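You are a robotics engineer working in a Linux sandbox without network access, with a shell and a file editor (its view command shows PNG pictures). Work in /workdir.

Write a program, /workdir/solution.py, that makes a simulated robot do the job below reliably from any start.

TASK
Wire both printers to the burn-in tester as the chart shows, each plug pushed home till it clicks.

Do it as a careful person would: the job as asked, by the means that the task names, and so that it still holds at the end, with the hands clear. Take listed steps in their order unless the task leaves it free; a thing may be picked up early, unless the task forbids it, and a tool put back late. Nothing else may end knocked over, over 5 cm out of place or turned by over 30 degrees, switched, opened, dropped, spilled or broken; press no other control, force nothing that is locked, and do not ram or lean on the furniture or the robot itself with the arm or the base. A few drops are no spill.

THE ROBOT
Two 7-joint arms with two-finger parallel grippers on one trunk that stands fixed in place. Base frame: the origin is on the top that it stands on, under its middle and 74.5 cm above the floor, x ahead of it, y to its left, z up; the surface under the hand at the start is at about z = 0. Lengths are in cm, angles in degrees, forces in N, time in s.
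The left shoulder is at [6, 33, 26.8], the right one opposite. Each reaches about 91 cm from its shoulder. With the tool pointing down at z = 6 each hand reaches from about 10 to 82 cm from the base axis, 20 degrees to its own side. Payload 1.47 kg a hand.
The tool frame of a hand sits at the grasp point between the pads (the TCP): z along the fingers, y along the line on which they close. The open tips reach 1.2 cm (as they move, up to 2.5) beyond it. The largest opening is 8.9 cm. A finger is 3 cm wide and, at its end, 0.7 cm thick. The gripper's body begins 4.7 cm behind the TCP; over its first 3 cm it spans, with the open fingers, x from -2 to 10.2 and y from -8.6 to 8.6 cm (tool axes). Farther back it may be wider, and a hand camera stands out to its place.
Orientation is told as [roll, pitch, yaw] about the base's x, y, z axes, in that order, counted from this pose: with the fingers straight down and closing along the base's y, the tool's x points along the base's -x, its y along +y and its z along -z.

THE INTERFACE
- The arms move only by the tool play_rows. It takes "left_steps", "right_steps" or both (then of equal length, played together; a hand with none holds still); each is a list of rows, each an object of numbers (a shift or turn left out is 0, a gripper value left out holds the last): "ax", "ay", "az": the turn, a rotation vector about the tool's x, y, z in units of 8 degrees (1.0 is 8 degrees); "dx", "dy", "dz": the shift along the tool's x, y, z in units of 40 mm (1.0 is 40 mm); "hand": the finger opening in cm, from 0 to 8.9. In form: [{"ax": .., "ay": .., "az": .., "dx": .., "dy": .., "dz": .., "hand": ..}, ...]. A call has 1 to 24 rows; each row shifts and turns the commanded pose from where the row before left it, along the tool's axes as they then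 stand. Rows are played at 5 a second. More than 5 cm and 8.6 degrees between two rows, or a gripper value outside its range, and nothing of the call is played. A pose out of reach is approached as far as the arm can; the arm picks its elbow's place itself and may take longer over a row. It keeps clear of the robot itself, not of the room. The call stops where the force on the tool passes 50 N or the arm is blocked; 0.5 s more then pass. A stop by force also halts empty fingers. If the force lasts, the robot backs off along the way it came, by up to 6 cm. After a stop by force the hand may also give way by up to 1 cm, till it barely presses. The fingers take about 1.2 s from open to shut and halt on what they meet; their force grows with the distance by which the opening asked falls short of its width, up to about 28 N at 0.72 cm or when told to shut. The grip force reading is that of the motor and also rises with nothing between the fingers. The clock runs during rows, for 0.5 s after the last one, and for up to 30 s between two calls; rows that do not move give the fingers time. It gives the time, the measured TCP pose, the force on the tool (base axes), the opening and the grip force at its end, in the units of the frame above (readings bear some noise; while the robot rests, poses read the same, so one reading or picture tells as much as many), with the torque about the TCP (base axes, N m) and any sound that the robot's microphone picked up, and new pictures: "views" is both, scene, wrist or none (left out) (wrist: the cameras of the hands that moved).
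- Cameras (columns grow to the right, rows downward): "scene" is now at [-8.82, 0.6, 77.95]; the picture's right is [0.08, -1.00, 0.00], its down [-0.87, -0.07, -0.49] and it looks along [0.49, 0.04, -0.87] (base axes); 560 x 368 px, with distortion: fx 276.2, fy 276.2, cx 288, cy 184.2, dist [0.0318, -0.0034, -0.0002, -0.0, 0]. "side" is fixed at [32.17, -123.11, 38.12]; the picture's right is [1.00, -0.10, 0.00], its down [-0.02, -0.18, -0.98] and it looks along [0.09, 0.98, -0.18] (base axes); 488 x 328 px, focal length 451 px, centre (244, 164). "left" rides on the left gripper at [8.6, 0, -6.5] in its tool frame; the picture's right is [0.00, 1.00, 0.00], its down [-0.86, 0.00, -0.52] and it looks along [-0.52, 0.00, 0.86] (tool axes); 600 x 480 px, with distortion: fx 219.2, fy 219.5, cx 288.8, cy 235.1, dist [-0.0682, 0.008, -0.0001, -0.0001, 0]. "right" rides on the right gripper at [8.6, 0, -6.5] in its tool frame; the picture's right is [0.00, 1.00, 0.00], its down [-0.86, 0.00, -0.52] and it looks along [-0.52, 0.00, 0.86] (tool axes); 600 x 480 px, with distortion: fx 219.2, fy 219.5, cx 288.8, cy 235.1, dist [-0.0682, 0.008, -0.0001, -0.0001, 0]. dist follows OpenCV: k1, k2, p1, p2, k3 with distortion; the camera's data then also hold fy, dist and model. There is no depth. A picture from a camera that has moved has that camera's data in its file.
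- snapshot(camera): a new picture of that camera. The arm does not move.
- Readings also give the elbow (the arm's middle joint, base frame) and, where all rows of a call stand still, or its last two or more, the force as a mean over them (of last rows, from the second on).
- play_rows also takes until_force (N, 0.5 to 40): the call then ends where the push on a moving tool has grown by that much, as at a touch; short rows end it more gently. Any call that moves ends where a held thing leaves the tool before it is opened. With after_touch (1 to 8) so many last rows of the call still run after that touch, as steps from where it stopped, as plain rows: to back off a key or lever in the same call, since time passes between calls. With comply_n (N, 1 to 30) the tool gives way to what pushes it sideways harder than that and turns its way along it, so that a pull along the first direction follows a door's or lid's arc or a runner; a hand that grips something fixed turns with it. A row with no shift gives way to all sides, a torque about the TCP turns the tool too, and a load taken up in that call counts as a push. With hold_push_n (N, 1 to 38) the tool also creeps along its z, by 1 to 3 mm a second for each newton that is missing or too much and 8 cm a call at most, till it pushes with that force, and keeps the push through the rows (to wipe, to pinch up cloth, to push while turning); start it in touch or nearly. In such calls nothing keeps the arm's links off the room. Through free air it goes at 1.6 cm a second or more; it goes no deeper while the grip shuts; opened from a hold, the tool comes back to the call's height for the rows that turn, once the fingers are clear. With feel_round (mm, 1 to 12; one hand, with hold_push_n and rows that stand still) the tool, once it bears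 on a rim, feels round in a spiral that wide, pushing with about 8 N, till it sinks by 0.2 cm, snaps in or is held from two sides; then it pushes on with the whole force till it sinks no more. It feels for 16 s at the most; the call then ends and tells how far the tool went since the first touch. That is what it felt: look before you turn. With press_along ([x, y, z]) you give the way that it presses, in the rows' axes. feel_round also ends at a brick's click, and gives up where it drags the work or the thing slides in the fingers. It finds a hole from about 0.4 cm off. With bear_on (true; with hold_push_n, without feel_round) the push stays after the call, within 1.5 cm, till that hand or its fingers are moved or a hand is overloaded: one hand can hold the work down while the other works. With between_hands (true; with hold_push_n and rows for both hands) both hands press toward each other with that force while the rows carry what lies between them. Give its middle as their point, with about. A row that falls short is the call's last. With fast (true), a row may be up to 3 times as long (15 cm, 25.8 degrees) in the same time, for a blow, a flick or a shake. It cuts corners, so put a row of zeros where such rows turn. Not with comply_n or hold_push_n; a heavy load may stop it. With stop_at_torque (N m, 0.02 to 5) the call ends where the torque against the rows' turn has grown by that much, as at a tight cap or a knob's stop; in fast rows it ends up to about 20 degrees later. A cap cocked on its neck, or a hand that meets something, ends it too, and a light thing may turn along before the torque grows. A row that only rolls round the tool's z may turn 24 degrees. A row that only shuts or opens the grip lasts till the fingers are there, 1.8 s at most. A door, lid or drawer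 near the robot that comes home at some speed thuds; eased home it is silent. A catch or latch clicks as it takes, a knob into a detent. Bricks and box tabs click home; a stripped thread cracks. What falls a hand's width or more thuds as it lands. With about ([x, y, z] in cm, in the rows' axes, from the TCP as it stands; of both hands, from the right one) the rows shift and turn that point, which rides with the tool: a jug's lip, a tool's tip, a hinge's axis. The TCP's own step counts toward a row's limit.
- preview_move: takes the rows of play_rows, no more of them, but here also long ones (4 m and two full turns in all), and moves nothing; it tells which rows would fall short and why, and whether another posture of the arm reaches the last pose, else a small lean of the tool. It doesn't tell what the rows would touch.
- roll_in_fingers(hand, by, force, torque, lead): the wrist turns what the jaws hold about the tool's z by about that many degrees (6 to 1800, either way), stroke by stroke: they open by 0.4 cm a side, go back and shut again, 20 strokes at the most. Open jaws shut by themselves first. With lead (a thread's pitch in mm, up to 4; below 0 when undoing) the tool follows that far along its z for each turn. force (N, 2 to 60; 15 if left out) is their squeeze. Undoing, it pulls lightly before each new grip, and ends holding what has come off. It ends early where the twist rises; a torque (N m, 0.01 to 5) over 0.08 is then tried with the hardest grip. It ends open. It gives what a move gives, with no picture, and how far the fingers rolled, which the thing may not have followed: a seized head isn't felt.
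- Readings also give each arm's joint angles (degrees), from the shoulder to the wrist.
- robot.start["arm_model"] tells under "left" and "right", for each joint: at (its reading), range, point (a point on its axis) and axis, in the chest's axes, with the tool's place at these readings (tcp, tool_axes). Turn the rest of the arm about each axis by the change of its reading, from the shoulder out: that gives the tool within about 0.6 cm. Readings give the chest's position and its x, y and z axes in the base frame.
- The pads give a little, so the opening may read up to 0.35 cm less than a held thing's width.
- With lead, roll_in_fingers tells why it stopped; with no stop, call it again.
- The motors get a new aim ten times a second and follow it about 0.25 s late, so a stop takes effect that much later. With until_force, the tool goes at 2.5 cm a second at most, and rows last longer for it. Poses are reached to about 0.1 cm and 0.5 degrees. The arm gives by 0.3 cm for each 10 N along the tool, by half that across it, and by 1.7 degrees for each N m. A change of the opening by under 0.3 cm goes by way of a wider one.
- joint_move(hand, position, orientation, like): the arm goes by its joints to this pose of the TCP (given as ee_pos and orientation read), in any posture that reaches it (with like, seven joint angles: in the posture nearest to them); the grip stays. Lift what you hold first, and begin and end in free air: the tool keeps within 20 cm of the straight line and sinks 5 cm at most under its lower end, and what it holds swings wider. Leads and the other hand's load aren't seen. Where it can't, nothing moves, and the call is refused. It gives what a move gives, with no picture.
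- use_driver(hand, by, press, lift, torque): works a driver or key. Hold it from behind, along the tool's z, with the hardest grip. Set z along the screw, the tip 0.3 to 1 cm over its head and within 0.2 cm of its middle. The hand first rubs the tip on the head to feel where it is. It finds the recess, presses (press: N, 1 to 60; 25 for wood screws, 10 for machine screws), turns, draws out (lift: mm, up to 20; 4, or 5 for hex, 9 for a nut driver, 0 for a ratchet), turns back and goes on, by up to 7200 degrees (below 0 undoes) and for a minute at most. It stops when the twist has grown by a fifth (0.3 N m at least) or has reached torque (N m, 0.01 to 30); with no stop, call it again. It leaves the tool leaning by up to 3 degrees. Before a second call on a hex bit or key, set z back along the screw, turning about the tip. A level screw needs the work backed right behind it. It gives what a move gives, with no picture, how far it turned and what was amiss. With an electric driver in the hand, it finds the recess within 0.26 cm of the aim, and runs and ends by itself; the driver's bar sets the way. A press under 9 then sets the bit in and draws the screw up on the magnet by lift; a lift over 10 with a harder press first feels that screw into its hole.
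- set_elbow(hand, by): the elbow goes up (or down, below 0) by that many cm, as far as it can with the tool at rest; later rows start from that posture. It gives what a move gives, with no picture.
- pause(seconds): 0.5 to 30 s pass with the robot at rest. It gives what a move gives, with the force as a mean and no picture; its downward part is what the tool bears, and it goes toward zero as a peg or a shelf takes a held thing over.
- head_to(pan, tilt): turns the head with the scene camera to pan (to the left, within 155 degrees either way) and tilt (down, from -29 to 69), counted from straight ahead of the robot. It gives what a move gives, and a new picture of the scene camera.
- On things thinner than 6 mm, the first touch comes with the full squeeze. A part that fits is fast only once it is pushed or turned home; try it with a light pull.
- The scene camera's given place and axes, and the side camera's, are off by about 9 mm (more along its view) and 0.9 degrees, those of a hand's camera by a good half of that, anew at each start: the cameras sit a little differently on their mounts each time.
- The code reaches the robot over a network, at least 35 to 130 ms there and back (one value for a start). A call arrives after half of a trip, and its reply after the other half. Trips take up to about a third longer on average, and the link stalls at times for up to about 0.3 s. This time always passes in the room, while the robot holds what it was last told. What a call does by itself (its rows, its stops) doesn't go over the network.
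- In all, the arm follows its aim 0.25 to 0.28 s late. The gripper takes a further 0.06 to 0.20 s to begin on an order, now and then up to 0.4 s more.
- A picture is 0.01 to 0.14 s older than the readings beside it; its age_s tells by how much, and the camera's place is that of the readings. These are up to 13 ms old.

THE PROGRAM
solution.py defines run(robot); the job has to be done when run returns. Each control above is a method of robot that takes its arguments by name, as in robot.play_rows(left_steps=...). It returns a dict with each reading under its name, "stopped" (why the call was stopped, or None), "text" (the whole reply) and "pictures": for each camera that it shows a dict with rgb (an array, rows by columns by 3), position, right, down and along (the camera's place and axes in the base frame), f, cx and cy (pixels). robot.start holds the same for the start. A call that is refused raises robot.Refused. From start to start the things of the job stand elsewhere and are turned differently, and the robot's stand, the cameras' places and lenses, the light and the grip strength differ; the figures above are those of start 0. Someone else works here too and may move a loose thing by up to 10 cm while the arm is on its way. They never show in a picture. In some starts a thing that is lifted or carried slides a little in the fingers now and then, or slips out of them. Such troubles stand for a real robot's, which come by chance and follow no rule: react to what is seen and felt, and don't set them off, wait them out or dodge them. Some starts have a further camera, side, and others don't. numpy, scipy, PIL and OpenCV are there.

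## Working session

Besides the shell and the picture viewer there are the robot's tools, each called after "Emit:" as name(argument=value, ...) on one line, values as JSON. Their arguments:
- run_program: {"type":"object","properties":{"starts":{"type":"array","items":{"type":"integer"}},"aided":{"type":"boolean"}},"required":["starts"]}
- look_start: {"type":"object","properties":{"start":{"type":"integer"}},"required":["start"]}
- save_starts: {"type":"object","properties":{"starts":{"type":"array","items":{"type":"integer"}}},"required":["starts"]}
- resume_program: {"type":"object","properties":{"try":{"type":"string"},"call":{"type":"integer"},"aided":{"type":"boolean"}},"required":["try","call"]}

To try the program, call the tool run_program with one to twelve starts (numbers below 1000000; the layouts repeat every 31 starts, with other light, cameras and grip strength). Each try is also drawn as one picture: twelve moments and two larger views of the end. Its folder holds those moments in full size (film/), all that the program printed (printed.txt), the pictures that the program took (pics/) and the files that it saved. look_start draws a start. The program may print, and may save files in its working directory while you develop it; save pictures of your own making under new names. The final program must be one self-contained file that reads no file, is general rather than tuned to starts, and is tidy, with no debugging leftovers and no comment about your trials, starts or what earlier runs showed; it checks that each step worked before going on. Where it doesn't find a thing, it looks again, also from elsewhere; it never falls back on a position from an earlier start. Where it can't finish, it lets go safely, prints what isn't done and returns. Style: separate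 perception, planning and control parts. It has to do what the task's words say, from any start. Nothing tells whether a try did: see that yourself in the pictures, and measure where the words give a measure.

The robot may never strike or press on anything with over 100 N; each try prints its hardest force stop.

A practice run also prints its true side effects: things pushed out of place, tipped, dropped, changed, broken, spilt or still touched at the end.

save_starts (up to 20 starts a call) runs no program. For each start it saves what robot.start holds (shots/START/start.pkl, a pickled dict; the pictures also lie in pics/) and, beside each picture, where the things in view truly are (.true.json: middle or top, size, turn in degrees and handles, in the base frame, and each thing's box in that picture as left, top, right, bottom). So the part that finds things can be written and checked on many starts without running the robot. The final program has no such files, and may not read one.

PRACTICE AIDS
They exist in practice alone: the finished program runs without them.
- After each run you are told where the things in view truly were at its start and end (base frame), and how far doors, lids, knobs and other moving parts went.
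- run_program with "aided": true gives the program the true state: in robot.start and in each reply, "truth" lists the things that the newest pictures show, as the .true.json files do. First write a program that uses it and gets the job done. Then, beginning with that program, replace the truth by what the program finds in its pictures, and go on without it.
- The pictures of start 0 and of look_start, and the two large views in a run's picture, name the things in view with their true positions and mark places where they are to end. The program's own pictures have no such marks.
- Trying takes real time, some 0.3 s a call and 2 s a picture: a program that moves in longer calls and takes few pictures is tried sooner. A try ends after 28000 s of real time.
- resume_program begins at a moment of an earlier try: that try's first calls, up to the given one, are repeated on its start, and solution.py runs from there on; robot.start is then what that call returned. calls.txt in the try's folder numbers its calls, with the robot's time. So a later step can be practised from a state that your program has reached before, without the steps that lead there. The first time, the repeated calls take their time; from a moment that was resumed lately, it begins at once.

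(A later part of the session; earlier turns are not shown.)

```bash
cd /workdir && cat src/c_leads.py
```

```text
# ----------------------------------------------------------------------------
# Perception: plugs and cables
# ----------------------------------------------------------------------------

CELL = 0.2
GRID_X, GRID_Y = np.arange(-40, -0.1, CELL), np.arange(-56, 56, CELL)
GRID_Z = np.arange(0.2, 7.0, 0.3)
EDGE_RADIUS = 0.12
FLAT = (0, 1, 5)             # the freedoms of a plug that slides on the table


@dataclass(eq=False)
class Plug:
    """A plug; its pose sits in the middle of its body, with x toward the pin."""
    kind: str
    pose: Pose
    socket: tuple = None     # (name, kind) once it is home in one

    @property
    def tail(self):
        return self.pose.to_base([-BODY_LENGTH / 2 - BOOT_LENGTH, 0, 0])

    def points(self):
        """Points all over the body and the pin."""
        half = BODY_WIDTH[self.kind] / 2
        body = itertools.product(np.linspace(-1.4, 1.4, 11), np.linspace(-half, half, 5), (-0.6, 0, 0.6))
        pin = itertools.product(1.4 + np.linspace(0, PIN_LENGTH[self.kind], 5), np.array([-0.6, 0, 0.6]) * half, [0])
        return self.pose.to_base(list(body) + list(pin))


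@dataclass
class Lead:
    ends: list               # its two plugs; None for one that is not found
    cable: np.ndarray        # its course from the first to the second, if traced

    def course_from(self, plug):
        return self.cable if plug is self.ends[0] or self.cable is None else self.cable[::-1]

    def mate(self, plug):
        return self.ends[1] if plug is self.ends[0] else self.ends[0]


def outline_distance(pixels, corners):
    """Distance of pixels from the convex outline of some corners; below 0 inside."""
    hull = corners[cv2.convexHull(corners.astype(np.float32), returnPoints=False)[:, 0]]
    edges = np.roll(hull, -1, axis=0) - hull
    normals = np.stack([edges[:, 1], -edges[:, 0]], axis=1) / (np.linalg.norm(edges, axis=1)[:, None] + 1e-9)
    return (pixels @ normals.T - (hull * normals).sum(axis=1)).max(axis=1)


def plug_distance(view, pixels, kind, pose):
    """Distance of pixels from the outline of a plug's coloured parts; below 0 inside."""
    half = np.array([BODY_LENGTH, BODY_WIDTH[kind], BODY_HEIGHT]) / 2 - EDGE_RADIUS
    body = view.project(pose.to_base(half * list(itertools.product((-1, 1), repeat=3))))
    ring = np.array([[0, np.cos(a), np.sin(a)] for a in np.arange(8) * np.pi / 4])
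    boot = np.r_[0.36 * ring - [BODY_LENGTH / 2, 0, 0], 0.29 * ring - [BODY_LENGTH / 2 + BOOT_LENGTH, 0, 0]]
    rounding = EDGE_RADIUS * view.focal[0] / view.pose.to_local(pose.place)[2]
    return np.minimum(outline_distance(pixels, body) - rounding,
                      outline_distance(pixels, view.project(pose.to_base(boot))))


def plug_window(view, kind, pose, margin):
    """Usable pixels near a plug's outline, and how much of its colour each shows."""
    corners = view.project(pose.to_base(list(itertools.product((-2.6, 1.6), (-0.9, 0.9), (-0.8, 0.8)))))
    if corners.min() < -100:
        return np.zeros((0, 2)), np.zeros(0)
    margin *= view.focal[0] / view.pose.to_local(pose.place)[2]
    low = np.maximum(corners.min(axis=0) - margin, 0).astype(int)
    high = np.minimum(corners.max(axis=0) + margin, view.clear.shape[::-1]).astype(int)
    u, v = (grid.ravel() for grid in np.meshgrid(np.arange(low[0], high[0]), np.arange(low[1], high[1])))
    pixels = np.stack([u, v], axis=1).astype(float)
    other = view.colour[DATA if kind == POWER else POWER]
    usable = (view.clear[v, u] > 0) & (other[v, u] < 0.3) & (plug_distance(view, pixels, kind, pose) < margin)
    return pixels[usable], view.colour[kind][v[usable], u[usable]]


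def fit_plug(views, kind, pose, free=range(6), margin=0.6):
    """The pose that best explains a plug's outline in several views, and the worst
    share of that outline which some view does not show in the plug's colour.
    `free` lists which of the three shifts and three turns may change."""
    windows = [(view, *plug_window(view, kind, pose, margin)) for view in views]
    windows = [window for window in windows if len(window[1]) > 100]
    if not windows:
        return pose, 1.0
    ways = np.eye(6)[list(free)]

    def cost(change, blur):
        moved = pose.nudged(change @ ways)
        misfits = [(np.clip(0.5 - plug_distance(view, pixels, kind, moved) / blur, 0, 1) - seen)
                   for view, pixels, seen in windows]
        lying = [3 * (moved.place[2] - BODY_HEIGHT / 2), 8 * moved.axes[2, 0], 20 * moved.axes[2, 1]]
        return np.concatenate(misfits + [lying])

    def slopes(change, blur):
        return np.stack([(cost(change + step, blur) - cost(change - step, blur)) / 0.02
                         for step in 0.01 * np.eye(len(ways))], axis=1)

    change = np.zeros(len(ways))
    for blur in (5.0, 2.0):
        change = least_squares(cost, change, slopes, args=(blur,), x_scale=ways @ [1, 1, 1, .5, .5, .5], max_nfev=12).x
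    pose = pose.nudged(change @ ways)
    insides = [seen[plug_distance(view, pixels, kind, pose) < -0.7] for view, pixels, seen in windows]
    return pose, max((float(np.mean(inside < 0.5)) for inside in insides if len(inside) > 20), default=1.0)


def carve(views, front):
    """For each kind of lead, the cells of the grid that every view shows as coloured,
    and the cells on whose colour the views agree."""
    cells = np.stack(np.meshgrid(GRID_X, GRID_Y, GRID_Z, indexing="ij"), axis=-1).astype(np.float32)
    points = front.to_base(cells.reshape(-1, 3)).astype(np.float32)
    alive = np.arange(len(points))
    sights, yellow = np.zeros(len(points), np.int8), np.zeros(len(points), np.float32)
    for view in views:
        u, v = np.rint(view.project(points[alive])).astype(int).T
        seen = (u >= 0) & (v >= 0) & (u < view.clear.shape[1]) & (v < view.clear.shape[0])
        seen[seen] = view.clear[v[seen], u[seen]] > 0
        power, data = (view.colour[kind][v[seen], u[seen]] for kind in KINDS)
        sights[alive[seen]] += 1
        yellow[alive[seen]] += np.sign(data - power)
        alive = np.delete(alive, np.flatnonzero(seen)[power + data < 0.22])
    alive = alive[sights[alive] >= 2]
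    solids = {kind: np.zeros(cells.shape[:3], bool) for kind in KINDS}
    solids[POWER].flat[alive[yellow[alive] <= 0]] = True
    solids[DATA].flat[alive[yellow[alive] >= 0]] = True
    return solids, (solids[POWER] | solids[DATA]) & (np.abs(yellow) >= 2).reshape(cells.shape[:3])


def grid_points(solid, front):
    i, j, k = np.nonzero(solid)
    return front.to_base(np.stack([GRID_X[i], GRID_Y[j], GRID_Z[k]], axis=1))


def plug_guesses(solid, front):
    """Rough poses of plugs, best first: a thick body with a boot at one end only."""
    thick = ndimage.binary_opening(solid, np.ones((3, 3, 3)))
    body, anything = thick.any(axis=2).astype(np.float32), solid.any(axis=2).astype(np.float32)
    x, y = np.meshgrid(*[np.arange(-16, 17) * CELL] * 2, indexing="ij")
    yaws, scores = np.arange(0, 360, 7.5), []
    for yaw in np.radians(yaws):
        along, across = x * np.cos(yaw) + y * np.sin(yaw), np.abs(y * np.cos(yaw) - x * np.sin(yaw))

        def mean_of(image, zone):
            return cv2.filter2D(image, -1, (zone / zone.sum()).astype(np.float32), borderType=cv2.BORDER_CONSTANT)

        scores.append(mean_of(body, (np.abs(along) < 1.3) & (across < 0.62))
                      - 0.5 * mean_of(body, (np.abs(along) < 2.6) & (across > 0.9) & (across < 1.3))
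                      + 0.3 * mean_of(anything, (along < -1.7) & (along > -3.0) & (across < 0.25))
                      - 0.3 * mean_of(anything, (along > 1.8) & (along < 2.8) & (across < 0.6)))
    best, best_yaw = np.max(scores, axis=0), yaws[np.argmax(scores, axis=0)]
    guesses = []
    for i, j in sorted(zip(*np.nonzero((best == ndimage.maximum_filter(best, 7)) & (best > 0.6))),
                       key=lambda cell: -best[cell]):
        heights = GRID_Z[thick[i, j]] if thick[i, j].any() else [0.0]
        place = [GRID_X[i], GRID_Y[j], max(np.min(heights) + 0.3, BODY_HEIGHT / 2)]
        guesses.append(front.times(Pose(np.array(place), turn(yaw=best_yaw[i, j]))))
    return guesses


def find_plugs(views, solid, front, kind, seated):
    """The loose plugs of one kind, beside those that are seated in sockets."""
    plugs = list(seated)
    for guess in plug_guesses(solid, front)[:10]:
        if len(plugs) == 4:
            break
        if all(distance(guess.place, plug.pose.place) > 1.2 for plug in plugs):
            pose, missing = fit_plug(views, kind, guess)
            apart = all(distance(pose.place, plug.pose.place) > 1.2 for plug in plugs)
            if missing < 0.2 and apart and not any(overlaps(pose, plug.pose) for plug in plugs):
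                plugs.append(Plug(kind, pose))
    return plugs[len(seated):]


def overlaps(pose, other):
    return bool((np.abs(other.to_local(pose.place)) < [3.0, 1.0, 1.2]).all())


def trace_cables(own, other, front, plugs):
    """{(a, b): (cost, path)}: the smoothest way along the colour from plug a to plug b."""
    steps = np.array([(3, 0), (3, 1), (2, 2), (1, 3), (0, 3), (-1, 3), (-2, 2), (-3, 1)])
    steps = np.r_[steps, -steps]
    toll = np.where(own, 0.0, np.where(other, 0.7, 5.0))
    for plug in plugs:
        cells = grid_cells(plug.points(), front)
        toll[tuple(cells.T)] = 3.0
    cells = np.argwhere(ndimage.binary_dilation(own, iterations=8))
    number = np.full(own.shape, -1)
    number[tuple(cells.T)] = np.arange(len(cells))
    sources, targets, costs = [], [], []
    for k, step in enumerate(steps):
        ends = np.clip(cells + step, 0, np.array(own.shape) - 1)
        valid = number[tuple(ends.T)] >= 0
        cost = CELL * np.hypot(*step) * (0.1 + (toll[tuple(ends.T)] + toll[tuple(((cells + ends) // 2).T)]) / 2)
        for bend in (-1, 0, 1):
            sources.append(np.flatnonzero(valid) * 16 + (k + bend) % 16)
            targets.append(number[tuple(ends[valid].T)] * 16 + k)
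            costs.append(cost[valid] + 0.25 * abs(bend))
    graph = sparse.csr_matrix((np.concatenate(costs), (np.concatenate(sources), np.concatenate(targets))),
                              shape=(16 * len(cells),) * 2)

    def nodes(plug, way):
        near = np.flatnonzero(np.linalg.norm(cells - grid_cells(plug.tail, front), axis=1) < 2.1)
        aligned = np.flatnonzero(steps @ (way * plug.pose.ahead @ front.axes)[:2] > 2.5)
        return (near[:, None] * 16 + aligned).ravel()

    found = {}
    for a, plug in enumerate(plugs[:-1]):
        if not len(nodes(plug, -1)):
            continue
        total, before, _ = dijkstra(graph, indices=nodes(plug, -1), min_only=True, return_predecessors=True)
        for b in range(a + 1, len(plugs)):
            ends = nodes(plugs[b], 1)
            if len(ends) and np.isfinite(total[ends].min()):
                chain = [ends[np.argmin(total[ends])]]
                while before[chain[-1]] >= 0:
                    chain.append(before[chain[-1]])
                i, j = cells[np.array(chain[::-1]) // 16].T
                path = front.to_base(np.stack([GRID_X[i], GRID_Y[j], np.full(len(i), CABLE_RADIUS)], axis=1))
                length = np.linalg.norm(np.diff(path, axis=0), axis=1).sum()
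                found[a, b] = (total[chain[0]] + 1.5 * max(abs(length - CABLE_LENGTH) - 1.5, 0), path)
    return found


def grid_cells(points, front):
    cells = np.rint((front.to_local(points)[..., :2] - [GRID_X[0], GRID_Y[0]]) / CELL).astype(int)
    return np.clip(cells, 0, [len(GRID_X) - 1, len(GRID_Y) - 1])


def shift_since(known, ends):
    """How far the ends of two leads would have moved since they were known; seated ones count more."""
    before = known[0].ends + known[1].ends
    orders = [first + second for one, other in itertools.permutations(ends)
              for first in (one, one[::-1]) for second in (other, other[::-1])]
    return min(sum((3.0 if old.socket else 0.5) * min(distance(old.pose.place, new.pose.place), 12.0)
                   for old, new in zip(before, order) if old and new) for order in orders)


def join_plugs(plugs, traces, known):
    """Pair up to four plugs into two leads, and tell whether that pairing is beyond doubt."""
    def ends_of(pairing):
        return [[plugs[i] if i < len(plugs) else None for i in pair] for pair in pairing]

    def cost(pairing):
        traced = sum(min(traces[pair][0], 40.0) if pair in traces else 40.0 for pair in pairing)
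        return traced + (shift_since(known, ends_of(pairing)) if known else 0.0)

    best, second, _ = sorted([((0, 1), (2, 3)), ((0, 2), (1, 3)), ((0, 3), (1, 2))], key=cost)
    leads = [Lead(ends, traces[pair][1] if pair in traces else None) for pair, ends in zip(best, ends_of(best))]
    return leads, bool(cost(second) - cost(best) > 4.0)


@dataclass
class Bench:
    """What lies and hangs in front of the devices."""
    views: list
    plugs: list
    leads: dict              # the two leads of each kind
    sure: dict               # for each kind, whether its plugs are paired beyond doubt
    cables: np.ndarray       # points of all cables

    @property
    def complete(self):
        return len(self.plugs) == 8 and all(self.sure.values())

    def lead_of(self, plug):
        return next(lead for lead in self.leads[plug.kind] if plug in lead.ends)


def seated_plugs(views, homes):
    """The plugs that are seen right home in their sockets; `homes` is {socket: pose}."""
    plugs = []
    for (name, kind), home in homes.items():
        pose, missing = fit_plug(views, kind, home)
        if missing < 0.35 and np.abs(home.to_local(pose.place)).max() < 0.45:
            plugs.append(Plug(kind, pose, (name, kind)))
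    return plugs


def model_bench(views, front, homes, known):
    """`homes` tells where plugs should be seated, `known` how the leads were last seen."""
    solids, agreed = carve(views, front)
    seated = seated_plugs(views, homes)
    plugs, leads, sure = [], {}, {}
    for kind, other in (KINDS, KINDS[::-1]):
        ends = [plug for plug in seated if plug.kind == kind]
        ends += find_plugs(views, solids[kind], front, kind, ends)
        traces = trace_cables(solids[kind].any(axis=2), solids[other].any(axis=2), front, ends)
        leads[kind], sure[kind] = join_plugs(ends, traces, known.get(kind))
        plugs += ends
    cables = grid_points(agreed, front)
    return Bench(views, plugs, leads, sure, cables[~hidden_by_plugs(views, cables, plugs)])


def still_coloured(views, points):
    """Which points none of the views shows bare."""
    kept = np.ones(len(points), bool)
    for view in views if len(points) else []:
        colour = cv2.dilate(view.colour[POWER] + view.colour[DATA], np.ones((5, 5), np.uint8))
        kept &= view.sample(np.where(view.clear > 0, colour, np.float32(1)), points[None], outside=1.0)[0] > 0.22
    return kept


def hidden_by_plugs(views, points, plugs):
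    """Which carved points owe their colour to a plug in all views that show them."""
    hidden = np.zeros(len(points), bool)
    for plug in plugs:
        near = np.flatnonzero(np.linalg.norm(points - plug.pose.place, axis=1) < 5)
        on_plug = np.zeros(len(near), int)
        off_plug = np.zeros(len(near), int)
        for view in views:
            pixels = view.project(points[near])
            seen = view.sample(view.clear, points[None, near])[0] > 0 if len(near) else np.zeros(0, bool)
            if seen.any():
                covered = plug_distance(view, pixels, plug.kind, plug.pose) < 2.0
                on_plug += seen & covered
                off_plug += seen & ~covered
        hidden[near[(on_plug > 0) & (off_plug <= 1)]] = True
    return hidden
```

```bash
cd /workdir && cat src/d_plan.py
```

```text
# ----------------------------------------------------------------------------
# Planning: how to take hold of a plug
# ----------------------------------------------------------------------------

LEAN = 10.0                  # of the tool, away from the pin: keeps its body off the devices
TIP_HEIGHT = 0.12            # of the fingers' lowest corner over a held plug's underside
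SHOULDER_MARGIN = 0.35       # of the fingers behind the front of a held plug's body
CABLE_OPENING = 1.8          # of the fingers as they come down round a cable
CARRY_HEIGHT = 6.8           # of a carried plug: clear of the leads that hang in sockets


def hold_on(pose):
    """Where the tool stands when it holds a plug that has this pose."""
    corner = turn(pitch=-LEAN) @ [FINGER_WIDTH / 2, 0, -FINGER_REACH]
    heel = turn(pitch=-LEAN) @ [-FINGER_WIDTH / 2, 0, -FINGER_REACH]
    place = [BODY_LENGTH / 2 - SHOULDER_MARGIN - corner[0], 0, TIP_HEIGHT - BODY_HEIGHT / 2 - heel[2]]
    return pose.times(Pose(np.array(place), tool_axes(pitch=-LEAN)))


HELD = hold_on(Pose(np.zeros(3), np.eye(3))).inverse()      # a held plug in the tool's frame


def levelled(pose):
    """A plug's pose without its roll, and without a pitch that is only noise."""
    pitch = -np.degrees(np.arcsin(pose.ahead[2]))
    if abs(pitch) < 5 and pose.place[2] < BODY_HEIGHT / 2 + 0.15:
        return Pose(np.r_[pose.place[:2], BODY_HEIGHT / 2], turn(yaw=heading(pose.ahead)))
    return Pose(pose.place, turn(pitch=np.clip(pitch, -25, 25), yaw=heading(pose.ahead)))


def hand_outline(opening):
    """Corners of the fingers, the links, the body and the camera, in the tool's frame."""
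    half, edge = opening / 2, FINGER_WIDTH / 2
    sections = [(edge, half + PAD_THICKNESS, FINGER_REACH), (edge, half + 2.0, -1.0),
                (edge, 5.8, -4.5), (edge, 6.5, -7.5), (3.0, 2.5, -7.7)]
    return np.array([(i * x, j * y, z) for x, y, z in sections for i in (-1, 1) for j in (-1, 1)]
                    + [(10.5, j * 2.5, -4.7) for j in (-1, 1)])


def clear_of_devices(tool, opening, front):
    depth, side, height = front.to_local(tool.to_base(hand_outline(opening))).T
    return not np.any((depth > -0.25) & (np.abs(side) < ROW_HALF_WIDTH) & (height < DEVICE_HEIGHT + 0.5))


def above_table(tool, opening):
    lowest = tool.to_base(hand_outline(opening))[:, 2].min()
    return tool.shifted(max(TIP_HEIGHT - lowest, 0) * UP)


@dataclass
class Grasp:
    """The open fingers come down to `landing` and slide from there to `tool`."""
    tool: Pose
    landing: Pose
    opening: float
    twist: float             # of the tool against the plug, which the fingers turn into line
    cost: float

    def raised(self, height):
        return self.landing.shifted(-height * self.landing.axes[:, 2])


def covered_area(points):
    """The area of the ground plan that some points of the grid take up."""
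    return len(np.unique(np.rint(points[:, :2] / CELL), axis=0)) * CELL ** 2


def in_way_of_fingers(tool, opening, points, margin=0.2):
    """Which points lie under a finger, and which between the fingers, as they come down."""
    x, y, z = tool.to_local(points).T
    thickness = np.where(z > FINGER_REACH - 1.3, PAD_THICKNESS, 2 * PAD_THICKNESS)
    passed = (np.abs(x) < FINGER_WIDTH / 2 + margin) & (z < FINGER_REACH + 0.45)
    between = passed & (np.abs(y) < opening / 2 - margin)
    return passed & ~between & (np.abs(y) < opening / 2 + thickness + margin), between


def grasp_cost(plug, tool, landing, opening, cables, bodies):
    """How much the cables and the other plugs' bodies hinder a grasp."""
    hanging = cables[:, 2] > 1.0
    beside = np.abs(plug.pose.to_local(cables)[:, 1]) > 0.45
    under, between = in_way_of_fingers(landing, opening, cables)
    swept, pinched = in_way_of_fingers(tool, opening, cables)
    above = cables[:, 2] > plug.pose.place[2] + 0.7
    cost = (1.5 * covered_area(cables[hanging & under | above & between])
            + 0.35 * covered_area(cables[~hanging & (under | pinched & beside)])
            + 0.12 * covered_area(cables[swept & ~under]))
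    for pose in (landing, Pose((landing.place + tool.place) / 2, tool.axes), tool):
        cost += 1.5 * covered_area(bodies[np.logical_or(*in_way_of_fingers(pose, opening, bodies))])
    return cost


def bodies_beside(plug, plugs):
    return np.concatenate([np.zeros((0, 3))] + [other.points() for other in plugs if other is not plug])


def plan_grasps(plug, plugs, cables, front):
    """The best grasp of a plug for each twist of the tool, the cheapest first."""
    def near(points):
        return points[np.linalg.norm(points - plug.pose.place, axis=1) < 10]

    cables = near(cables)
    bodies = near(bodies_beside(plug, plugs))
    pose, grasps = levelled(plug.pose), []
    for twist in (0, -13, 13, -26, 26):
        options = []
        for play, slide in itertools.product((1.2, 0.7, 2.0), (0, -1, 1, -2, 2, -3, 3, -4, 4, -5.5, 5.5)):
            opening = BODY_WIDTH[plug.kind] + play + 4 * abs(np.sin(np.radians(twist)))
            tool = above_table(hold_on(Pose(pose.place, turn(yaw=twist) @ pose.axes)), opening)
            landing = tool.shifted(slide * turn(yaw=heading(pose.ahead))[:, 0])
            if clear_of_devices(tool, opening, front) and clear_of_devices(landing, opening, front):
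                cost = (grasp_cost(plug, tool, landing, opening, cables, bodies)
                        + 0.1 * abs(slide) + 0.025 * abs(twist) + 0.1 * abs(play - 1.2))
                options.append(Grasp(tool, landing, opening, twist, cost))
        grasps += sorted(options, key=lambda grasp: grasp.cost)[:1]
    return sorted(grasps, key=lambda grasp: grasp.cost)


def carry_route(start, home, kind, front):
    """Poses of a held plug on its way from `start` to a stand above the front of its socket."""
    route = []
    tip = front.to_local(start.to_base([BODY_LENGTH / 2 + PIN_LENGTH[kind], 0, 0]))
    if tip[0] > -0.6:
        start = start.shifted(-(tip[0] + 1.0) * front.ahead)
        route.append(start)
    lifted = start.shifted((CARRY_HEIGHT - start.place[2]) * UP)
    route.append(lifted)
    depth = front.to_local(lifted.place)[0]
    if depth > -7 and abs(heading(lifted.ahead @ front.axes)) > 15:
        route.append(lifted.shifted(-(7 + depth) * front.ahead))
    stand = home.shifted(-(PIN_LENGTH[kind] + 1.8) * home.ahead)
    return route + [stand.shifted((CARRY_HEIGHT - stand.place[2]) * UP)]


def burial(place, points):
    """How badly things at these points, the higher the worse, would crowd a plug: 0 to 1."""
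    apart = np.linalg.norm(points[:, :2] - place[:2], axis=1)
    return float(np.max(np.clip((points[:, 2] - 0.8) / 2, 0.15, 1) * np.exp(-(apart / 3.0) ** 2), initial=0.0))


def foreign_points(plug, bench):
    """Points of the other leads' cables, and of all other plugs."""
    cables, own = bench.cables, bench.lead_of(plug).cable
    if own is not None:
        cables = cables[cdist(cables[:, :2], own[:, :2]).min(axis=1) > 0.65]
    return cables, bodies_beside(plug, bench.plugs)


def free_spot(plug, bench, near, front):
    """A pose on the table, not far from a place, at which a plug can be picked up again."""
    cables, bodies = foreign_points(plug, bench)
    crowd = np.r_[cables, bodies + 3 * UP]
    mate = bench.lead_of(plug).mate(plug)
    spots = [front.to_base([depth, front.to_local(near)[1] + side, BODY_HEIGHT / 2])
             for depth in np.arange(-17.0, -6.0) for side in np.arange(-10.0, 11.0)]
    return Pose(min(spots, key=lambda spot: burial(spot, crowd) + 0.015 * distance(spot, near)
                    + (max(distance(spot, mate.tail) - 0.7 * CABLE_LENGTH, 0) if mate else 0)), front.axes)


@dataclass
class Drag:
    """The fingers pinch a cable at `tool` and draw it, with its plug, to `goal`."""
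    tool: Pose
    goal: Pose
    cost: float


def plan_drags(plug, bench, front):
    """Ways to draw a plug out into the open by its cable, the most promising first."""
    lead = bench.lead_of(plug)
    course, mate = lead.course_from(plug), lead.mate(plug)
    if course is None:
        return []
    cables, bodies = foreign_points(plug, bench)
    solid, crowd = np.r_[cables, bodies], np.r_[cables, bodies + 3 * UP]
    arcs = np.r_[0, np.cumsum(np.linalg.norm(np.diff(course, axis=0), axis=1))]
    drags = []
    for i in range(3, min(np.searchsorted(arcs, 18.0), len(course) - 3), 2):
        heights = bench.cables[np.linalg.norm(bench.cables[:, :2] - course[i, :2], axis=1) < 0.5, 2]
        if not len(heights):
            continue
        yaw = (heading(course[i - 2] - course[i + 2]) + 115) % 180 - 115
        tips = max(np.percentile(heights, 30) - 0.6, TIP_HEIGHT)
        tool = Pose(np.r_[course[i, :2], tips + FINGER_REACH], tool_axes(yaw=yaw))
        if not clear_of_devices(tool, CABLE_OPENING, front):
            continue
        hindered = covered_area(solid[np.logical_or(*in_way_of_fingers(tool, CABLE_OPENING, solid, 0.35))])
        hindered += 0.5 * np.ptp(heights) * (np.ptp(heights) > 1.0)
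        for way, length in itertools.product((0, -40, 40, -80, 80), (4.0, 7.0, 10.0)):
            goal = tool.shifted(-length * turn(yaw=way) @ front.ahead + 0.5 * UP)
            taut = mate and mate.socket and distance(goal.place, mate.tail) > CABLE_LENGTH - arcs[i] - 2
            if taut or goal.place[0] < 14:
                continue
            back = (plug.pose.place - goal.place) * [1, 1, 0]
            trailing = min(distance(course[i], plug.pose.place) + 0.5, np.linalg.norm(back))
            end = goal.place + trailing * unit(back)
            caught = max(burial(tool.place + part * (goal.place - tool.place), crowd) for part in (0.3, 0.6, 1.0))
            cost = (2 * hindered + 2 * burial(end, crowd) + caught + 0.2 * max(front.to_local(end)[0] + 9, 0)
                    + 0.5 * max(3 - distance(end[:2], plug.pose.place[:2]), 0)
                    + 0.004 * abs(heading(back)) + 0.02 * arcs[i] + 0.01 * length)
            drags.append(Drag(tool, goal, cost))
    return sorted(drags, key=lambda drag: drag.cost)


def elbow_clear_of_wall(tool, wall):
    """Whether the left elbow, which swings out as the wrist draws in, stays off the wall."""
    wrist = tool.to_base([0, 0, -23])[:2]
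    swing = np.interp(distance(wrist, SHOULDERS["left"]), [20, 35, 45], [22, 13, 5])
    return max(SHOULDERS["left"][1] + swing, wrist[1], tool.place[1] + 3) + 8 < wall


# ----------------------------------------------------------------------------
# Planning: which plug goes where, and which goes first
# ----------------------------------------------------------------------------

def assign_sockets(bench, wiring, homes):
    """{plug: socket}: seated plugs stay, and the others keep their order from left to right."""
    def cost(targets):
        return sum(1e6 * (plug.socket not in (None, socket)) + distance(plug.pose.place, homes[socket].place) ** 2
                   for plug, socket in targets.items())

    targets = {}
    for kind, leads in bench.leads.items():
        ends = leads[0].ends + leads[1].ends
        options = [{plug: (name, kind) for plug, name in zip(ends, first + second) if plug}
                   for one, other in itertools.permutations(wiring.items())
                   for first in (one, one[::-1]) for second in (other, other[::-1])]
        targets.update(min(options, key=cost))
    return targets


def lead_course(a, b):
    """Roughly how a lead runs from one plug to the other when they have these poses."""
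    t = np.linspace(0, 1, 30)[:, None]
    tails = [pose.to_base([-BODY_LENGTH / 2 - BOOT_LENGTH, 0, 0]) for pose in (a, b)]
    for pull in np.arange(1.0, 30.0):
        course = ((1 - t) ** 3 * tails[0] + 3 * t * (1 - t) ** 2 * (tails[0] - pull * a.ahead)
                  + t ** 3 * tails[1] + 3 * t ** 2 * (1 - t) * (tails[1] - pull * b.ahead))
        if np.linalg.norm(np.diff(course, axis=0), axis=1).sum() > CABLE_LENGTH:
            break
    return np.r_[[a.place], course - 2.0 * np.sin(np.pi * t) ** 2 * UP, [b.place]]


def crosses(one, other):
    """Whether two lines of points cross, seen from above."""
    def parts(line, points):
        way, offset = np.diff(line[:, :2], axis=0)[:, None], points[None, :, :2] - line[:-1, None, :2]
        side = way[..., 0] * offset[..., 1] > way[..., 1] * offset[..., 0]
        return side[:, :-1] != side[:, 1:]

    return bool(np.any(parts(one, other) & parts(other, one).T))


def outlook(bench, targets, homes):
    """For each plug still to be moved, the least trouble that lies ahead if it goes first:
    plugs that come to lie under hanging leads, and leads that get hooked round each other."""
    todo = [plug for plug, socket in targets.items() if plug.socket != socket]
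    leads = [tuple(lead.ends) for pair in bench.leads.values() for lead in pair if None not in lead.ends]

    @lru_cache(maxsize=None)
    def course(ends, moved):
        return lead_course(*[homes[targets[end]] if end in moved else end.pose for end in ends])

    @lru_cache(maxsize=None)
    def trouble(plug, own, own_moved, ends, moved):
        """What one lead does to the move of a plug: (burial, hooking)."""
        line = course(ends, moved)
        if plug in ends:
            return burial(plug.pose.place, line[:12] if plug is ends[1] else line[-12:]), 0.0
        way = np.array([plug.pose.place, homes[targets[plug]].to_base([-4, 0, 0])])
        hooked = own and (moved or any(end.socket for end in ends)) and crosses(line, way) and crosses(line, course(own, own_moved))
        return burial(plug.pose.place, line), 0.5 * bool(hooked)

    def troubles(plug, moved):
        own = next((ends for ends in leads if plug in ends), ())
        return np.sum([(0.0, 0.0)] + [trouble(plug, own, moved.intersection(own), ends, moved.intersection(ends))
                                      for ends in leads], axis=0)

    @lru_cache(maxsize=None)
    def rest(moved):
        return min((troubles(plug, moved).sum() + rest(moved | {plug}) for plug in todo if plug not in moved), default=0.0)

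    return {plug: troubles(plug, frozenset())[1] + rest(frozenset([plug])) for plug in todo}


@dataclass
class Step:
    plug: Plug
    socket: tuple
    grasps: list
    cost: float

    @property
    def hindrance(self):
        return self.grasps[0].cost if self.grasps else np.inf


def plan_steps(bench, targets, homes, front, failures):
    """The moves that could come next, the most promising first."""
    taken = {plug.socket for plug in bench.plugs}
    steps = []
    for plug, ahead in outlook(bench, targets, homes).items():
        step = Step(plug, targets[plug], plan_grasps(plug, bench.plugs, bench.cables, front), ahead)
        is_first = all(other.socket is None for other in bench.plugs if other.kind == plug.kind)
        step.cost += min(step.hindrance, 1.2) + 0.6 * failures[step.socket]
        step.cost += 0.0 if bench.sure[plug.kind] or is_first else 5.0
        if step.socket not in taken and (plug.socket is None or bench.sure[plug.kind]):
            steps.append(step)
    return sorted(steps, key=lambda step: step.cost)
```

```bash
cd /workdir && cat src/e_control.py src/f_job.py
```

```text
# ----------------------------------------------------------------------------
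# Control: the arms
# ----------------------------------------------------------------------------

STILL = {"dx": 0.0}
WORK_POSTURE = [55, -20, -15, 120, -8, 80, -140]


def rows_through(start, poses, stride, swing=7.0):
    """Rows that lead the tool in straight lines from `start` through some poses."""
    rows = []
    for goal in poses:
        rotation = Rotation.from_matrix(start.axes.T @ goal.axes).as_rotvec(degrees=True)
        count = int(max(distance(goal.place, start.place) / stride, np.linalg.norm(rotation) / swing)) + 1
        each_turn = Rotation.from_rotvec(rotation / count, degrees=True).as_matrix()
        axes = start.axes
        for _ in range(count):
            shift = (goal.place - start.place) @ axes / count
            values = np.r_[shift / 4, rotation / count / 8]
            rows.append(dict(zip(("dx", "dy", "dz", "ax", "ay", "az"), map(float, values))))
            axes = axes @ each_turn
        start = goal
    return rows


class Arm:
    """One arm with its gripper and camera.  `readings` is shared by both arms."""

    def __init__(self, robot, hand, readings):
        self.robot, self.hand, self.readings = robot, hand, readings
        self.calibration = None
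        self.heard = ""

    def reading(self, name):
        return np.array(self.readings[f"{self.hand}_{name}"], float)

    @property
    def pose(self):
        return Pose(self.reading("ee_pos"), tool_axes(*self.reading("orientation")))

    @property
    def width(self):
        return float(self.reading("gripper_width"))

    @property
    def force(self):
        steady = f"{self.hand}_mean force" in self.readings
        return self.reading("mean force" if steady else "contact_force")

    def note(self, reply):
        self.readings.clear()
        self.readings.update(reply)
        self.heard += str(reply.get("heard") or "")

    def play(self, rows, **options):
        """Play rows; tells whether they all ran."""
        for first in range(0, len(rows), 24):
            self.note(self.robot.play_rows(**{f"{self.hand}_steps": rows[first:first + 24]}, **options))
            if self.readings["stopped"]:
                return False
        return True

    def move(self, *poses, stride=4.0, opening=None, **options):
        rows = rows_through(self.pose, poses, stride) + [STILL, STILL]
        if opening is not None:
            rows[0] = {**rows[0], "hand": float(opening)}
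        return self.play(rows, **options)

    def go(self, *poses, **options):
        """Move through free air, and make sure of having got there."""
        if not self.move(*poses, **options) or distance(self.pose.place, poses[-1].place) > 1.5:
            raise Trouble(f"the {self.hand} arm was held up: {self.readings['stopped']}")

    def settle(self, pose, within=0.07):
        """Correct what friction in the joints leaves of the way to a pose."""
        for _ in range(4):
            if distance(self.pose.place, pose.place) < within:
                return
            self.move(pose)

    def set_fingers(self, opening):
        self.play([{"hand": float(opening)}])

    def reaches(self, *poses):
        rows = rows_through(self.pose, poses, stride=400.0, swing=400.0)
        return "every row is in reach" in self.robot.preview_move(**{f"{self.hand}_steps": rows})["text"]

    def picture(self):
        return self.robot.snapshot(camera=self.hand)["pictures"][self.hand]

    def look(self):
        view = View(self.picture(), self.calibration.mount)
        view.mask_gripper(self.pose, self.width)
        return view

    def straighten(self):
        """Keep the elbow up, and the wrist on the side of its range that suits the leads.
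        The hand must be well above everything."""
        joints = self.reading("joint angles")
        pose, orientation = self.pose, self.reading("orientation")
        if joints[6] > 60:
            like, pose, orientation = WORK_POSTURE, pose.shifted(4 * UP), np.zeros(3)
        elif abs(joints[2]) > 30 and joints[1] > -10:
            like = [joints[0] + joints[2], joints[1], 0, joints[3], 0, joints[5], joints[6]]
        else:
            return
        try:
            self.note(self.robot.joint_move(hand=self.hand, position=pose.place.tolist(),
                                            orientation=orientation.tolist(), like=list(map(float, like))))
        except self.robot.Refused:
            self.note(self.robot.set_elbow(hand=self.hand, by=10))


# ----------------------------------------------------------------------------
# Control: the job
# ----------------------------------------------------------------------------

# Tool poses as (x, y, z, roll, pitch, yaw); all but the first looks are in the front frame.
FIRST_LOOKS = [(27, -4, 20, 0, -30, 0), (24, 4, 16, 0, -25, 0), (24, -12, 16, 0, -25, 0), (22, -4, 22, 0, -30, 0)]
CALIBRATION_VIEWS = [(-14, 0, 18, 0, -30, 0), (-10, -9, 10, 0, -15, 30), (-8, -19, 9, 0, -28, 0),
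                     (-9, 0, 10, 25, -20, 0), (-9, 0, 10, -25, -20, 0), (-10, 9, 10, 0, -15, -30),
                     (-8, 19, 9, 0, -28, 0), (-10, 0, 10, 0, 15, 0), (-7, 0, 12, 0, -45, 0)]
CHART_VIEWS = [(-4, 0, 26, 0, -70, 0), (-6, -8, 22, 0, -75, 10), (-8, 6, 28, 0, -65, -8)]
SURVEY_VIEWS = [(-4, 23, 19, 18, 17, 0), (-13, 7, 21, 0, 12, 0), (-13, -7, 21, 0, 12, 0), (-3, -22, 19, 0, 25, 0)]
WIDER_VIEWS = [(-13, 18, 21, 20, 12, 0), (-3, 0, 19, 0, 25, 0), (-13, -23, 21, -20, 12, 0)]
TRAVEL_HEIGHT = 17.0
EASY_REACH = 63.0            # from a shoulder; farther out the arm pushes askew
MOST_ROUNDS = 30


def pose_of(values):
    return Pose(np.array(values[:3], float), tool_axes(*values[3:]))


class Job:
    """Works one plug at a time: survey the bench, choose a plug, connect it."""

    def __init__(self, robot):
        self.robot = robot
        readings = dict(robot.start)
        self.left, self.right = Arm(robot, "left", readings), Arm(robot, "right", readings)
        self.wall = mat_left_edge(View(robot.start["pictures"]["scene"]))
        self.working = self.right
        self.front = self.names = self.wiring = None
        self.clicked = set()
        self.known = {}
        self.failures, self.missed, self.drags = Counter(), Counter(), Counter()

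    # -- getting to know the station ------------------------------------------

    def prepare(self):
        self.right.straighten()
        self.left.straighten()
        self.left.go(pose_of((46, max(self.left.pose.place[1], 18), 26, 0, 0, 0)))
        for look in FIRST_LOOKS:
            self.right.go(pose_of(look))
            pairs = find_socket_pairs(View(self.right.picture()))
            if [is_channel(pair) for pair in pairs] == [False, True, True, True, False]:
                break
        else:
            raise Trouble("the sockets of the tester and the printers are not found")
        self.front = front_frame(pairs)
        self.park(self.left)
        views = self.calibrate(self.right, pairs)
        self.front = front_frame(self.right.calibration.pairs)
        self.names = read_names(views, self.right.calibration.pairs)
        if set(self.names) != {"black", "white", "A", "B", "C"}:
            raise Trouble(f"the labels of the sockets are unclear: {self.names}")
        self.wiring = self.read_wiring()

    def allowed(self, arm, *poses):
        clear = arm is self.right or all(elbow_clear_of_wall(pose, self.wall) for pose in poses)
        return clear and arm.reaches(*poses)

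    def calibrate(self, arm, pairs):
        """Find where this arm's camera sits, and where the sockets are to it."""
        pictures = []
        for shift in ([0, 0, 0], [-1.5, 3, 1]):
            for values in CALIBRATION_VIEWS:
                pose = self.front.times(pose_of(values).shifted(shift))
                if self.allowed(arm, pose):
                    arm.go(pose)
                    pictures.append(arm.picture())
            found = calibrate(pictures, pairs)
            if found.error < 0.5 and found.fewest >= 2:
                arm.calibration = found
                return [View(picture, found.mount) for picture in pictures]
        raise Trouble(f"the {arm.hand} camera does not see the sockets well enough")

    def read_wiring(self):
        for values in CHART_VIEWS:
            pose = self.front.times(pose_of(values))
            if self.right.reaches(pose):
                self.right.go(pose)
                wiring = read_chart(self.right.look(), self.front)
                if wiring:
                    return wiring
        self.park(self.right)
        reply = self.robot.head_to(pan=heading(self.front.to_base([23, 0, 0])), tilt=45)
        wiring = read_chart(View(reply["pictures"]["scene"]), self.front)
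        if not wiring:
            raise Trouble("the chart cannot be read")
        return wiring

    def homes(self, arm):
        """{socket: the pose of a plug that is home in it}, as this arm measures them."""
        return {(name, kind): Pose(place, self.front.axes).shifted(-BODY_LENGTH / 2 * self.front.ahead)
                for name, pair in zip(self.names, arm.calibration.pairs) for kind, place in zip(KINDS, pair)}

    # -- moving about -----------------------------------------------------------

    def travel(self, arm, goal, **options):
        """Go to a pose over the top of the devices."""
        def high(pose):
            return pose.shifted(max(TRAVEL_HEIGHT - pose.place[2], 0) * UP)

        arm.go(high(arm.pose), high(goal), goal, **options)

    def park(self, arm):
        place = [50, self.front.place[1] + 41] if arm is self.left else [46, self.front.place[1] - 42]
        self.travel(arm, pose_of((*place, 18, 0, 0, 0 if arm is self.left else -20)), opening=3.0)

    def take_over(self, arm):
        if arm is not self.working:
            self.park(self.working)
            self.working = arm

    # -- looking at the leads ---------------------------------------------------

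    def look_from(self, stations):
        views = []
        for values in sorted(stations, key=lambda values: values[1], reverse=self.right.pose.place[1] > self.front.place[1]):
            poses = (self.front.times(pose_of(values).shifted([0, -back, 0])) for back in (0, 4, 8, 12))
            pose = next((pose for pose in poses if self.right.reaches(pose)), None)
            if pose is not None:
                self.travel(self.right, pose, opening=3.0)
                views.append(self.right.look())
                self.right.straighten()
        return views

    def survey(self):
        self.take_over(self.right)
        homes = {socket: home for socket, home in self.homes(self.right).items() if socket in self.clicked}
        bench = model_bench(self.look_from(SURVEY_VIEWS), self.front, homes, self.known)
        if not bench.complete:
            second = model_bench(self.look_from(SURVEY_VIEWS + WIDER_VIEWS), self.front, homes, self.known)
            bench = max(second, bench, key=lambda model: len(model.plugs) + sum(model.sure.values()))
        self.known.update({kind: bench.leads[kind] for kind in KINDS if bench.sure[kind]})
        return bench

    # -- one plug ---------------------------------------------------------------

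    def can_connect(self, arm, grasp, step):
        home = self.homes(self.right)[step.socket]
        route = carry_route(grasp.tool.times(HELD), home, step.plug.kind, self.front)
        beyond = home.shifted(1.5 * unit(np.r_[home.place[:2] - SHOULDERS[arm.hand], 0]))
        return self.allowed(arm, grasp.raised(7), grasp.landing, grasp.tool, *map(hold_on, route + [beyond]))

    def arms_for(self, *tools):
        """The arms that may go to these poses, the one that has it easier first."""
        if not all(elbow_clear_of_wall(tool, self.wall) for tool in tools):
            return [self.right]
        far = max(distance(tool.place[:2], SHOULDERS["right"]) for tool in tools) > EASY_REACH
        return [self.left, self.right] if far else [self.right, self.left]

    def choose_arm(self, step):
        """An arm that can make this move, and the grasps with which it can."""
        arms = self.arms_for(step.grasps[0].tool, hold_on(self.homes(self.right)[step.socket]))
        for slack, arm in itertools.product((0.2, 1.0), arms):
            self.take_over(arm)
            grasps = [grasp for grasp in step.grasps
                      if grasp.cost <= step.hindrance + slack and self.can_connect(arm, grasp, step)]
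            if grasps:
                if arm.calibration is None:
                    self.calibrate(arm, self.right.calibration.pairs)
                return arm, grasps
        raise Trouble("neither arm reaches the plug and its socket")

    def look_closely(self, arm, step, grasps, bench):
        """Measure the plug anew from just above it, and plan the grasp on that."""
        kind, views = step.plug.kind, []
        over = Grasp(grasps[0].tool, grasps[0].tool, grasps[0].opening, 0, 0)
        self.travel(arm, over.raised(9), opening=3.5)
        views.append(arm.look())
        arm.go(over.raised(5.2))
        views.append(arm.look())
        pose, missing = fit_plug(views, kind, levelled(step.plug.pose), FLAT)
        if missing > 0.25 or distance(pose.place, step.plug.pose.place) > 1.0:
            raise Trouble("the plug is no longer where it was")
        plug = Plug(kind, pose)
        near = bench.cables[np.linalg.norm(bench.cables - pose.place, axis=1) < 10]
        others = [other for other in bench.plugs if other is not step.plug]
        twists = [grasp.twist for grasp in grasps]
        for grasp in plan_grasps(plug, others, near[still_coloured(views, near)], self.front):
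            if grasp.twist in twists:
                return plug, grasp
        raise Trouble("there is no room for the fingers at the plug")

    def pick(self, arm, plug, grasp):
        """Take hold of a plug; gives its pose in the tool's frame."""
        arm.go(grasp.raised(5.0), opening=grasp.opening)
        arm.settle(grasp.raised(5.0), within=0.12)
        if not arm.move(grasp.landing, grasp.tool, stride=0.5, until_force=9):
            raise Trouble("the fingers met something on their way to the plug")
        arm.settle(grasp.tool, within=0.1)
        arm.set_fingers(0)
        if abs(arm.width - BODY_WIDTH[plug.kind]) > 0.3:
            raise Trouble(f"the fingers closed to {arm.width:.1f} cm, which is not on the plug")
        along, _, down = arm.pose.to_local(levelled(plug.pose).place)
        return Pose(np.array([along, 0.0, down]), HELD.axes)

    def push_home(self, arm, kind, goal):
        """Push the held plug in till it clicks; the tool is then at about `goal`."""
        ahead = self.front.ahead
        start = goal.shifted(-(PIN_LENGTH[kind] + 0.5) * ahead)
        arm.go(start, stride=1.5, until_force=12)
        for _ in range(2):
            arm.settle(start)
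            arm.heard = ""
            arm.move(goal.shifted(0.9 * ahead), stride=0.15, until_force=18)
            if "snap" not in arm.heard:
                arm.play([STILL] * 3, hold_push_n=25, feel_round=5, press_along=(ahead @ arm.pose.axes).tolist())
            if "snap" in arm.heard:
                return
            arm.go(start, stride=0.4, until_force=35)
        raise Trouble("the plug did not click home")

    def put_down(self, arm, held, spot):
        lying = spot.times(held.inverse()).shifted(0.1 * UP)
        over = lying.shifted((CARRY_HEIGHT - BODY_HEIGHT / 2) * UP)
        lifted = arm.pose.shifted((over.place[2] - arm.pose.place[2]) * UP)
        if arm.reaches(lifted, over, lying) and arm.move(lifted, over, stride=2.0, until_force=12):
            arm.move(lying, stride=0.5, until_force=6)

    def let_go(self, arm):
        arm.set_fingers(max(arm.width + 0.8, 2.0))
        arm.move(arm.pose.shifted(-6 * arm.pose.axes[:, 2]), stride=1.5, until_force=15)

    def connect(self, step, bench):
        """Pick a plug up and push it home in its socket."""
        self.missed[step.socket] += 1
        arm, grasps = self.choose_arm(step)
        plug, grasp = self.look_closely(arm, step, grasps, bench)
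        home, held = self.homes(arm)[step.socket], None
        try:
            held = self.pick(arm, plug, grasp)
            self.missed[step.socket] = 0
            self.clicked.discard(step.plug.socket)
            before = arm.look()
            route = [pose.times(held.inverse()) for pose in carry_route(grasp.landing.times(held), home, plug.kind, self.front)]
            arm.go(grasp.landing, route[0], stride=1.0, until_force=35 if plug.pose.place[2] > 3 else 15)
            arm.go(*route[1:], stride=2.0, until_force=12)
            after = arm.look()
            self.push_home(arm, plug.kind, home.times(held.inverse()))
            self.clicked.add(step.socket)
            step.plug.pose, step.plug.socket = home, step.socket
        except Trouble:
            if held and arm.width > 0.2:
                self.put_down(arm, held, free_spot(step.plug, bench, arm.pose.place, self.front))
            raise
        finally:
            self.let_go(arm)

    def draw_out(self, step, bench):
        """Draw a plug that is hard to grip into the open by its cable; tells whether it was tried."""
        for drag in plan_drags(step.plug, bench, self.front)[:12]:
            over, arm = drag.tool.shifted(6 * UP), self.arms_for(drag.tool, drag.goal)[0]
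            self.take_over(arm)
            if self.allowed(arm, over, drag.tool, drag.goal):
                break
        else:
            return False
        self.missed[step.socket] = 0
        self.travel(arm, over, opening=CABLE_OPENING)
        try:
            arm.settle(over, within=0.12)
            if not arm.move(drag.tool, stride=0.5, until_force=8):
                raise Trouble("the fingers met something on their way to the cable")
            arm.set_fingers(0)
            arm.move(drag.tool.shifted(0.5 * UP), drag.goal, stride=0.5, until_force=10)
        finally:
            self.let_go(arm)
        return True

    # -- the whole ----------------------------------------------------------------

    def advance(self, step, bench):
        """Connect a plug, or first make it easier to grip."""
        hard = step.hindrance + 0.6 * self.missed[step.socket] > 1.0 and step.plug.socket is None
        if hard and (self.drags[step.socket] < 3 or not step.grasps):
            self.drags[step.socket] += 1
            if self.draw_out(step, bench):
                return
        if not step.grasps:
            raise Trouble("there is no room for the fingers at the plug")
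        self.connect(step, bench)

    def wire(self):
        """Connect plugs till a survey shows each lead in the sockets that the chart names."""
        homes = self.homes(self.right)
        for _ in range(MOST_ROUNDS):
            bench = self.survey()
            targets = assign_sockets(bench, self.wiring, homes)
            if sum(plug.socket == socket for plug, socket in targets.items()) == 8:
                return
            steps = plan_steps(bench, targets, homes, self.front, self.failures)
            if not steps:
                raise Trouble("the plugs that are left cannot be found")
            try:
                self.advance(steps[0], bench)
            except Trouble as trouble:
                self.failures[steps[0].socket] += 1
                print(f"{' '.join(steps[0].socket)}: {trouble}; looking again")
        raise Trouble("too many attempts failed")

    def missing(self):
        names = [name for route in self.wiring.items() for name in route] if self.wiring else []
        return [f"{name} {kind}" for name in names for kind in KINDS if (name, kind) not in self.clicked]


def run(robot):
    job = Job(robot)
    try:
        job.prepare()
        job.wire()
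        job.park(job.working)
        print("Both printers are wired as the chart shows:", job.wiring)
    except (Trouble, robot.Refused) as trouble:
        print(f"Not finished: {trouble}. Sockets without a plug: {', '.join(job.missing()) or 'not known'}.")
```

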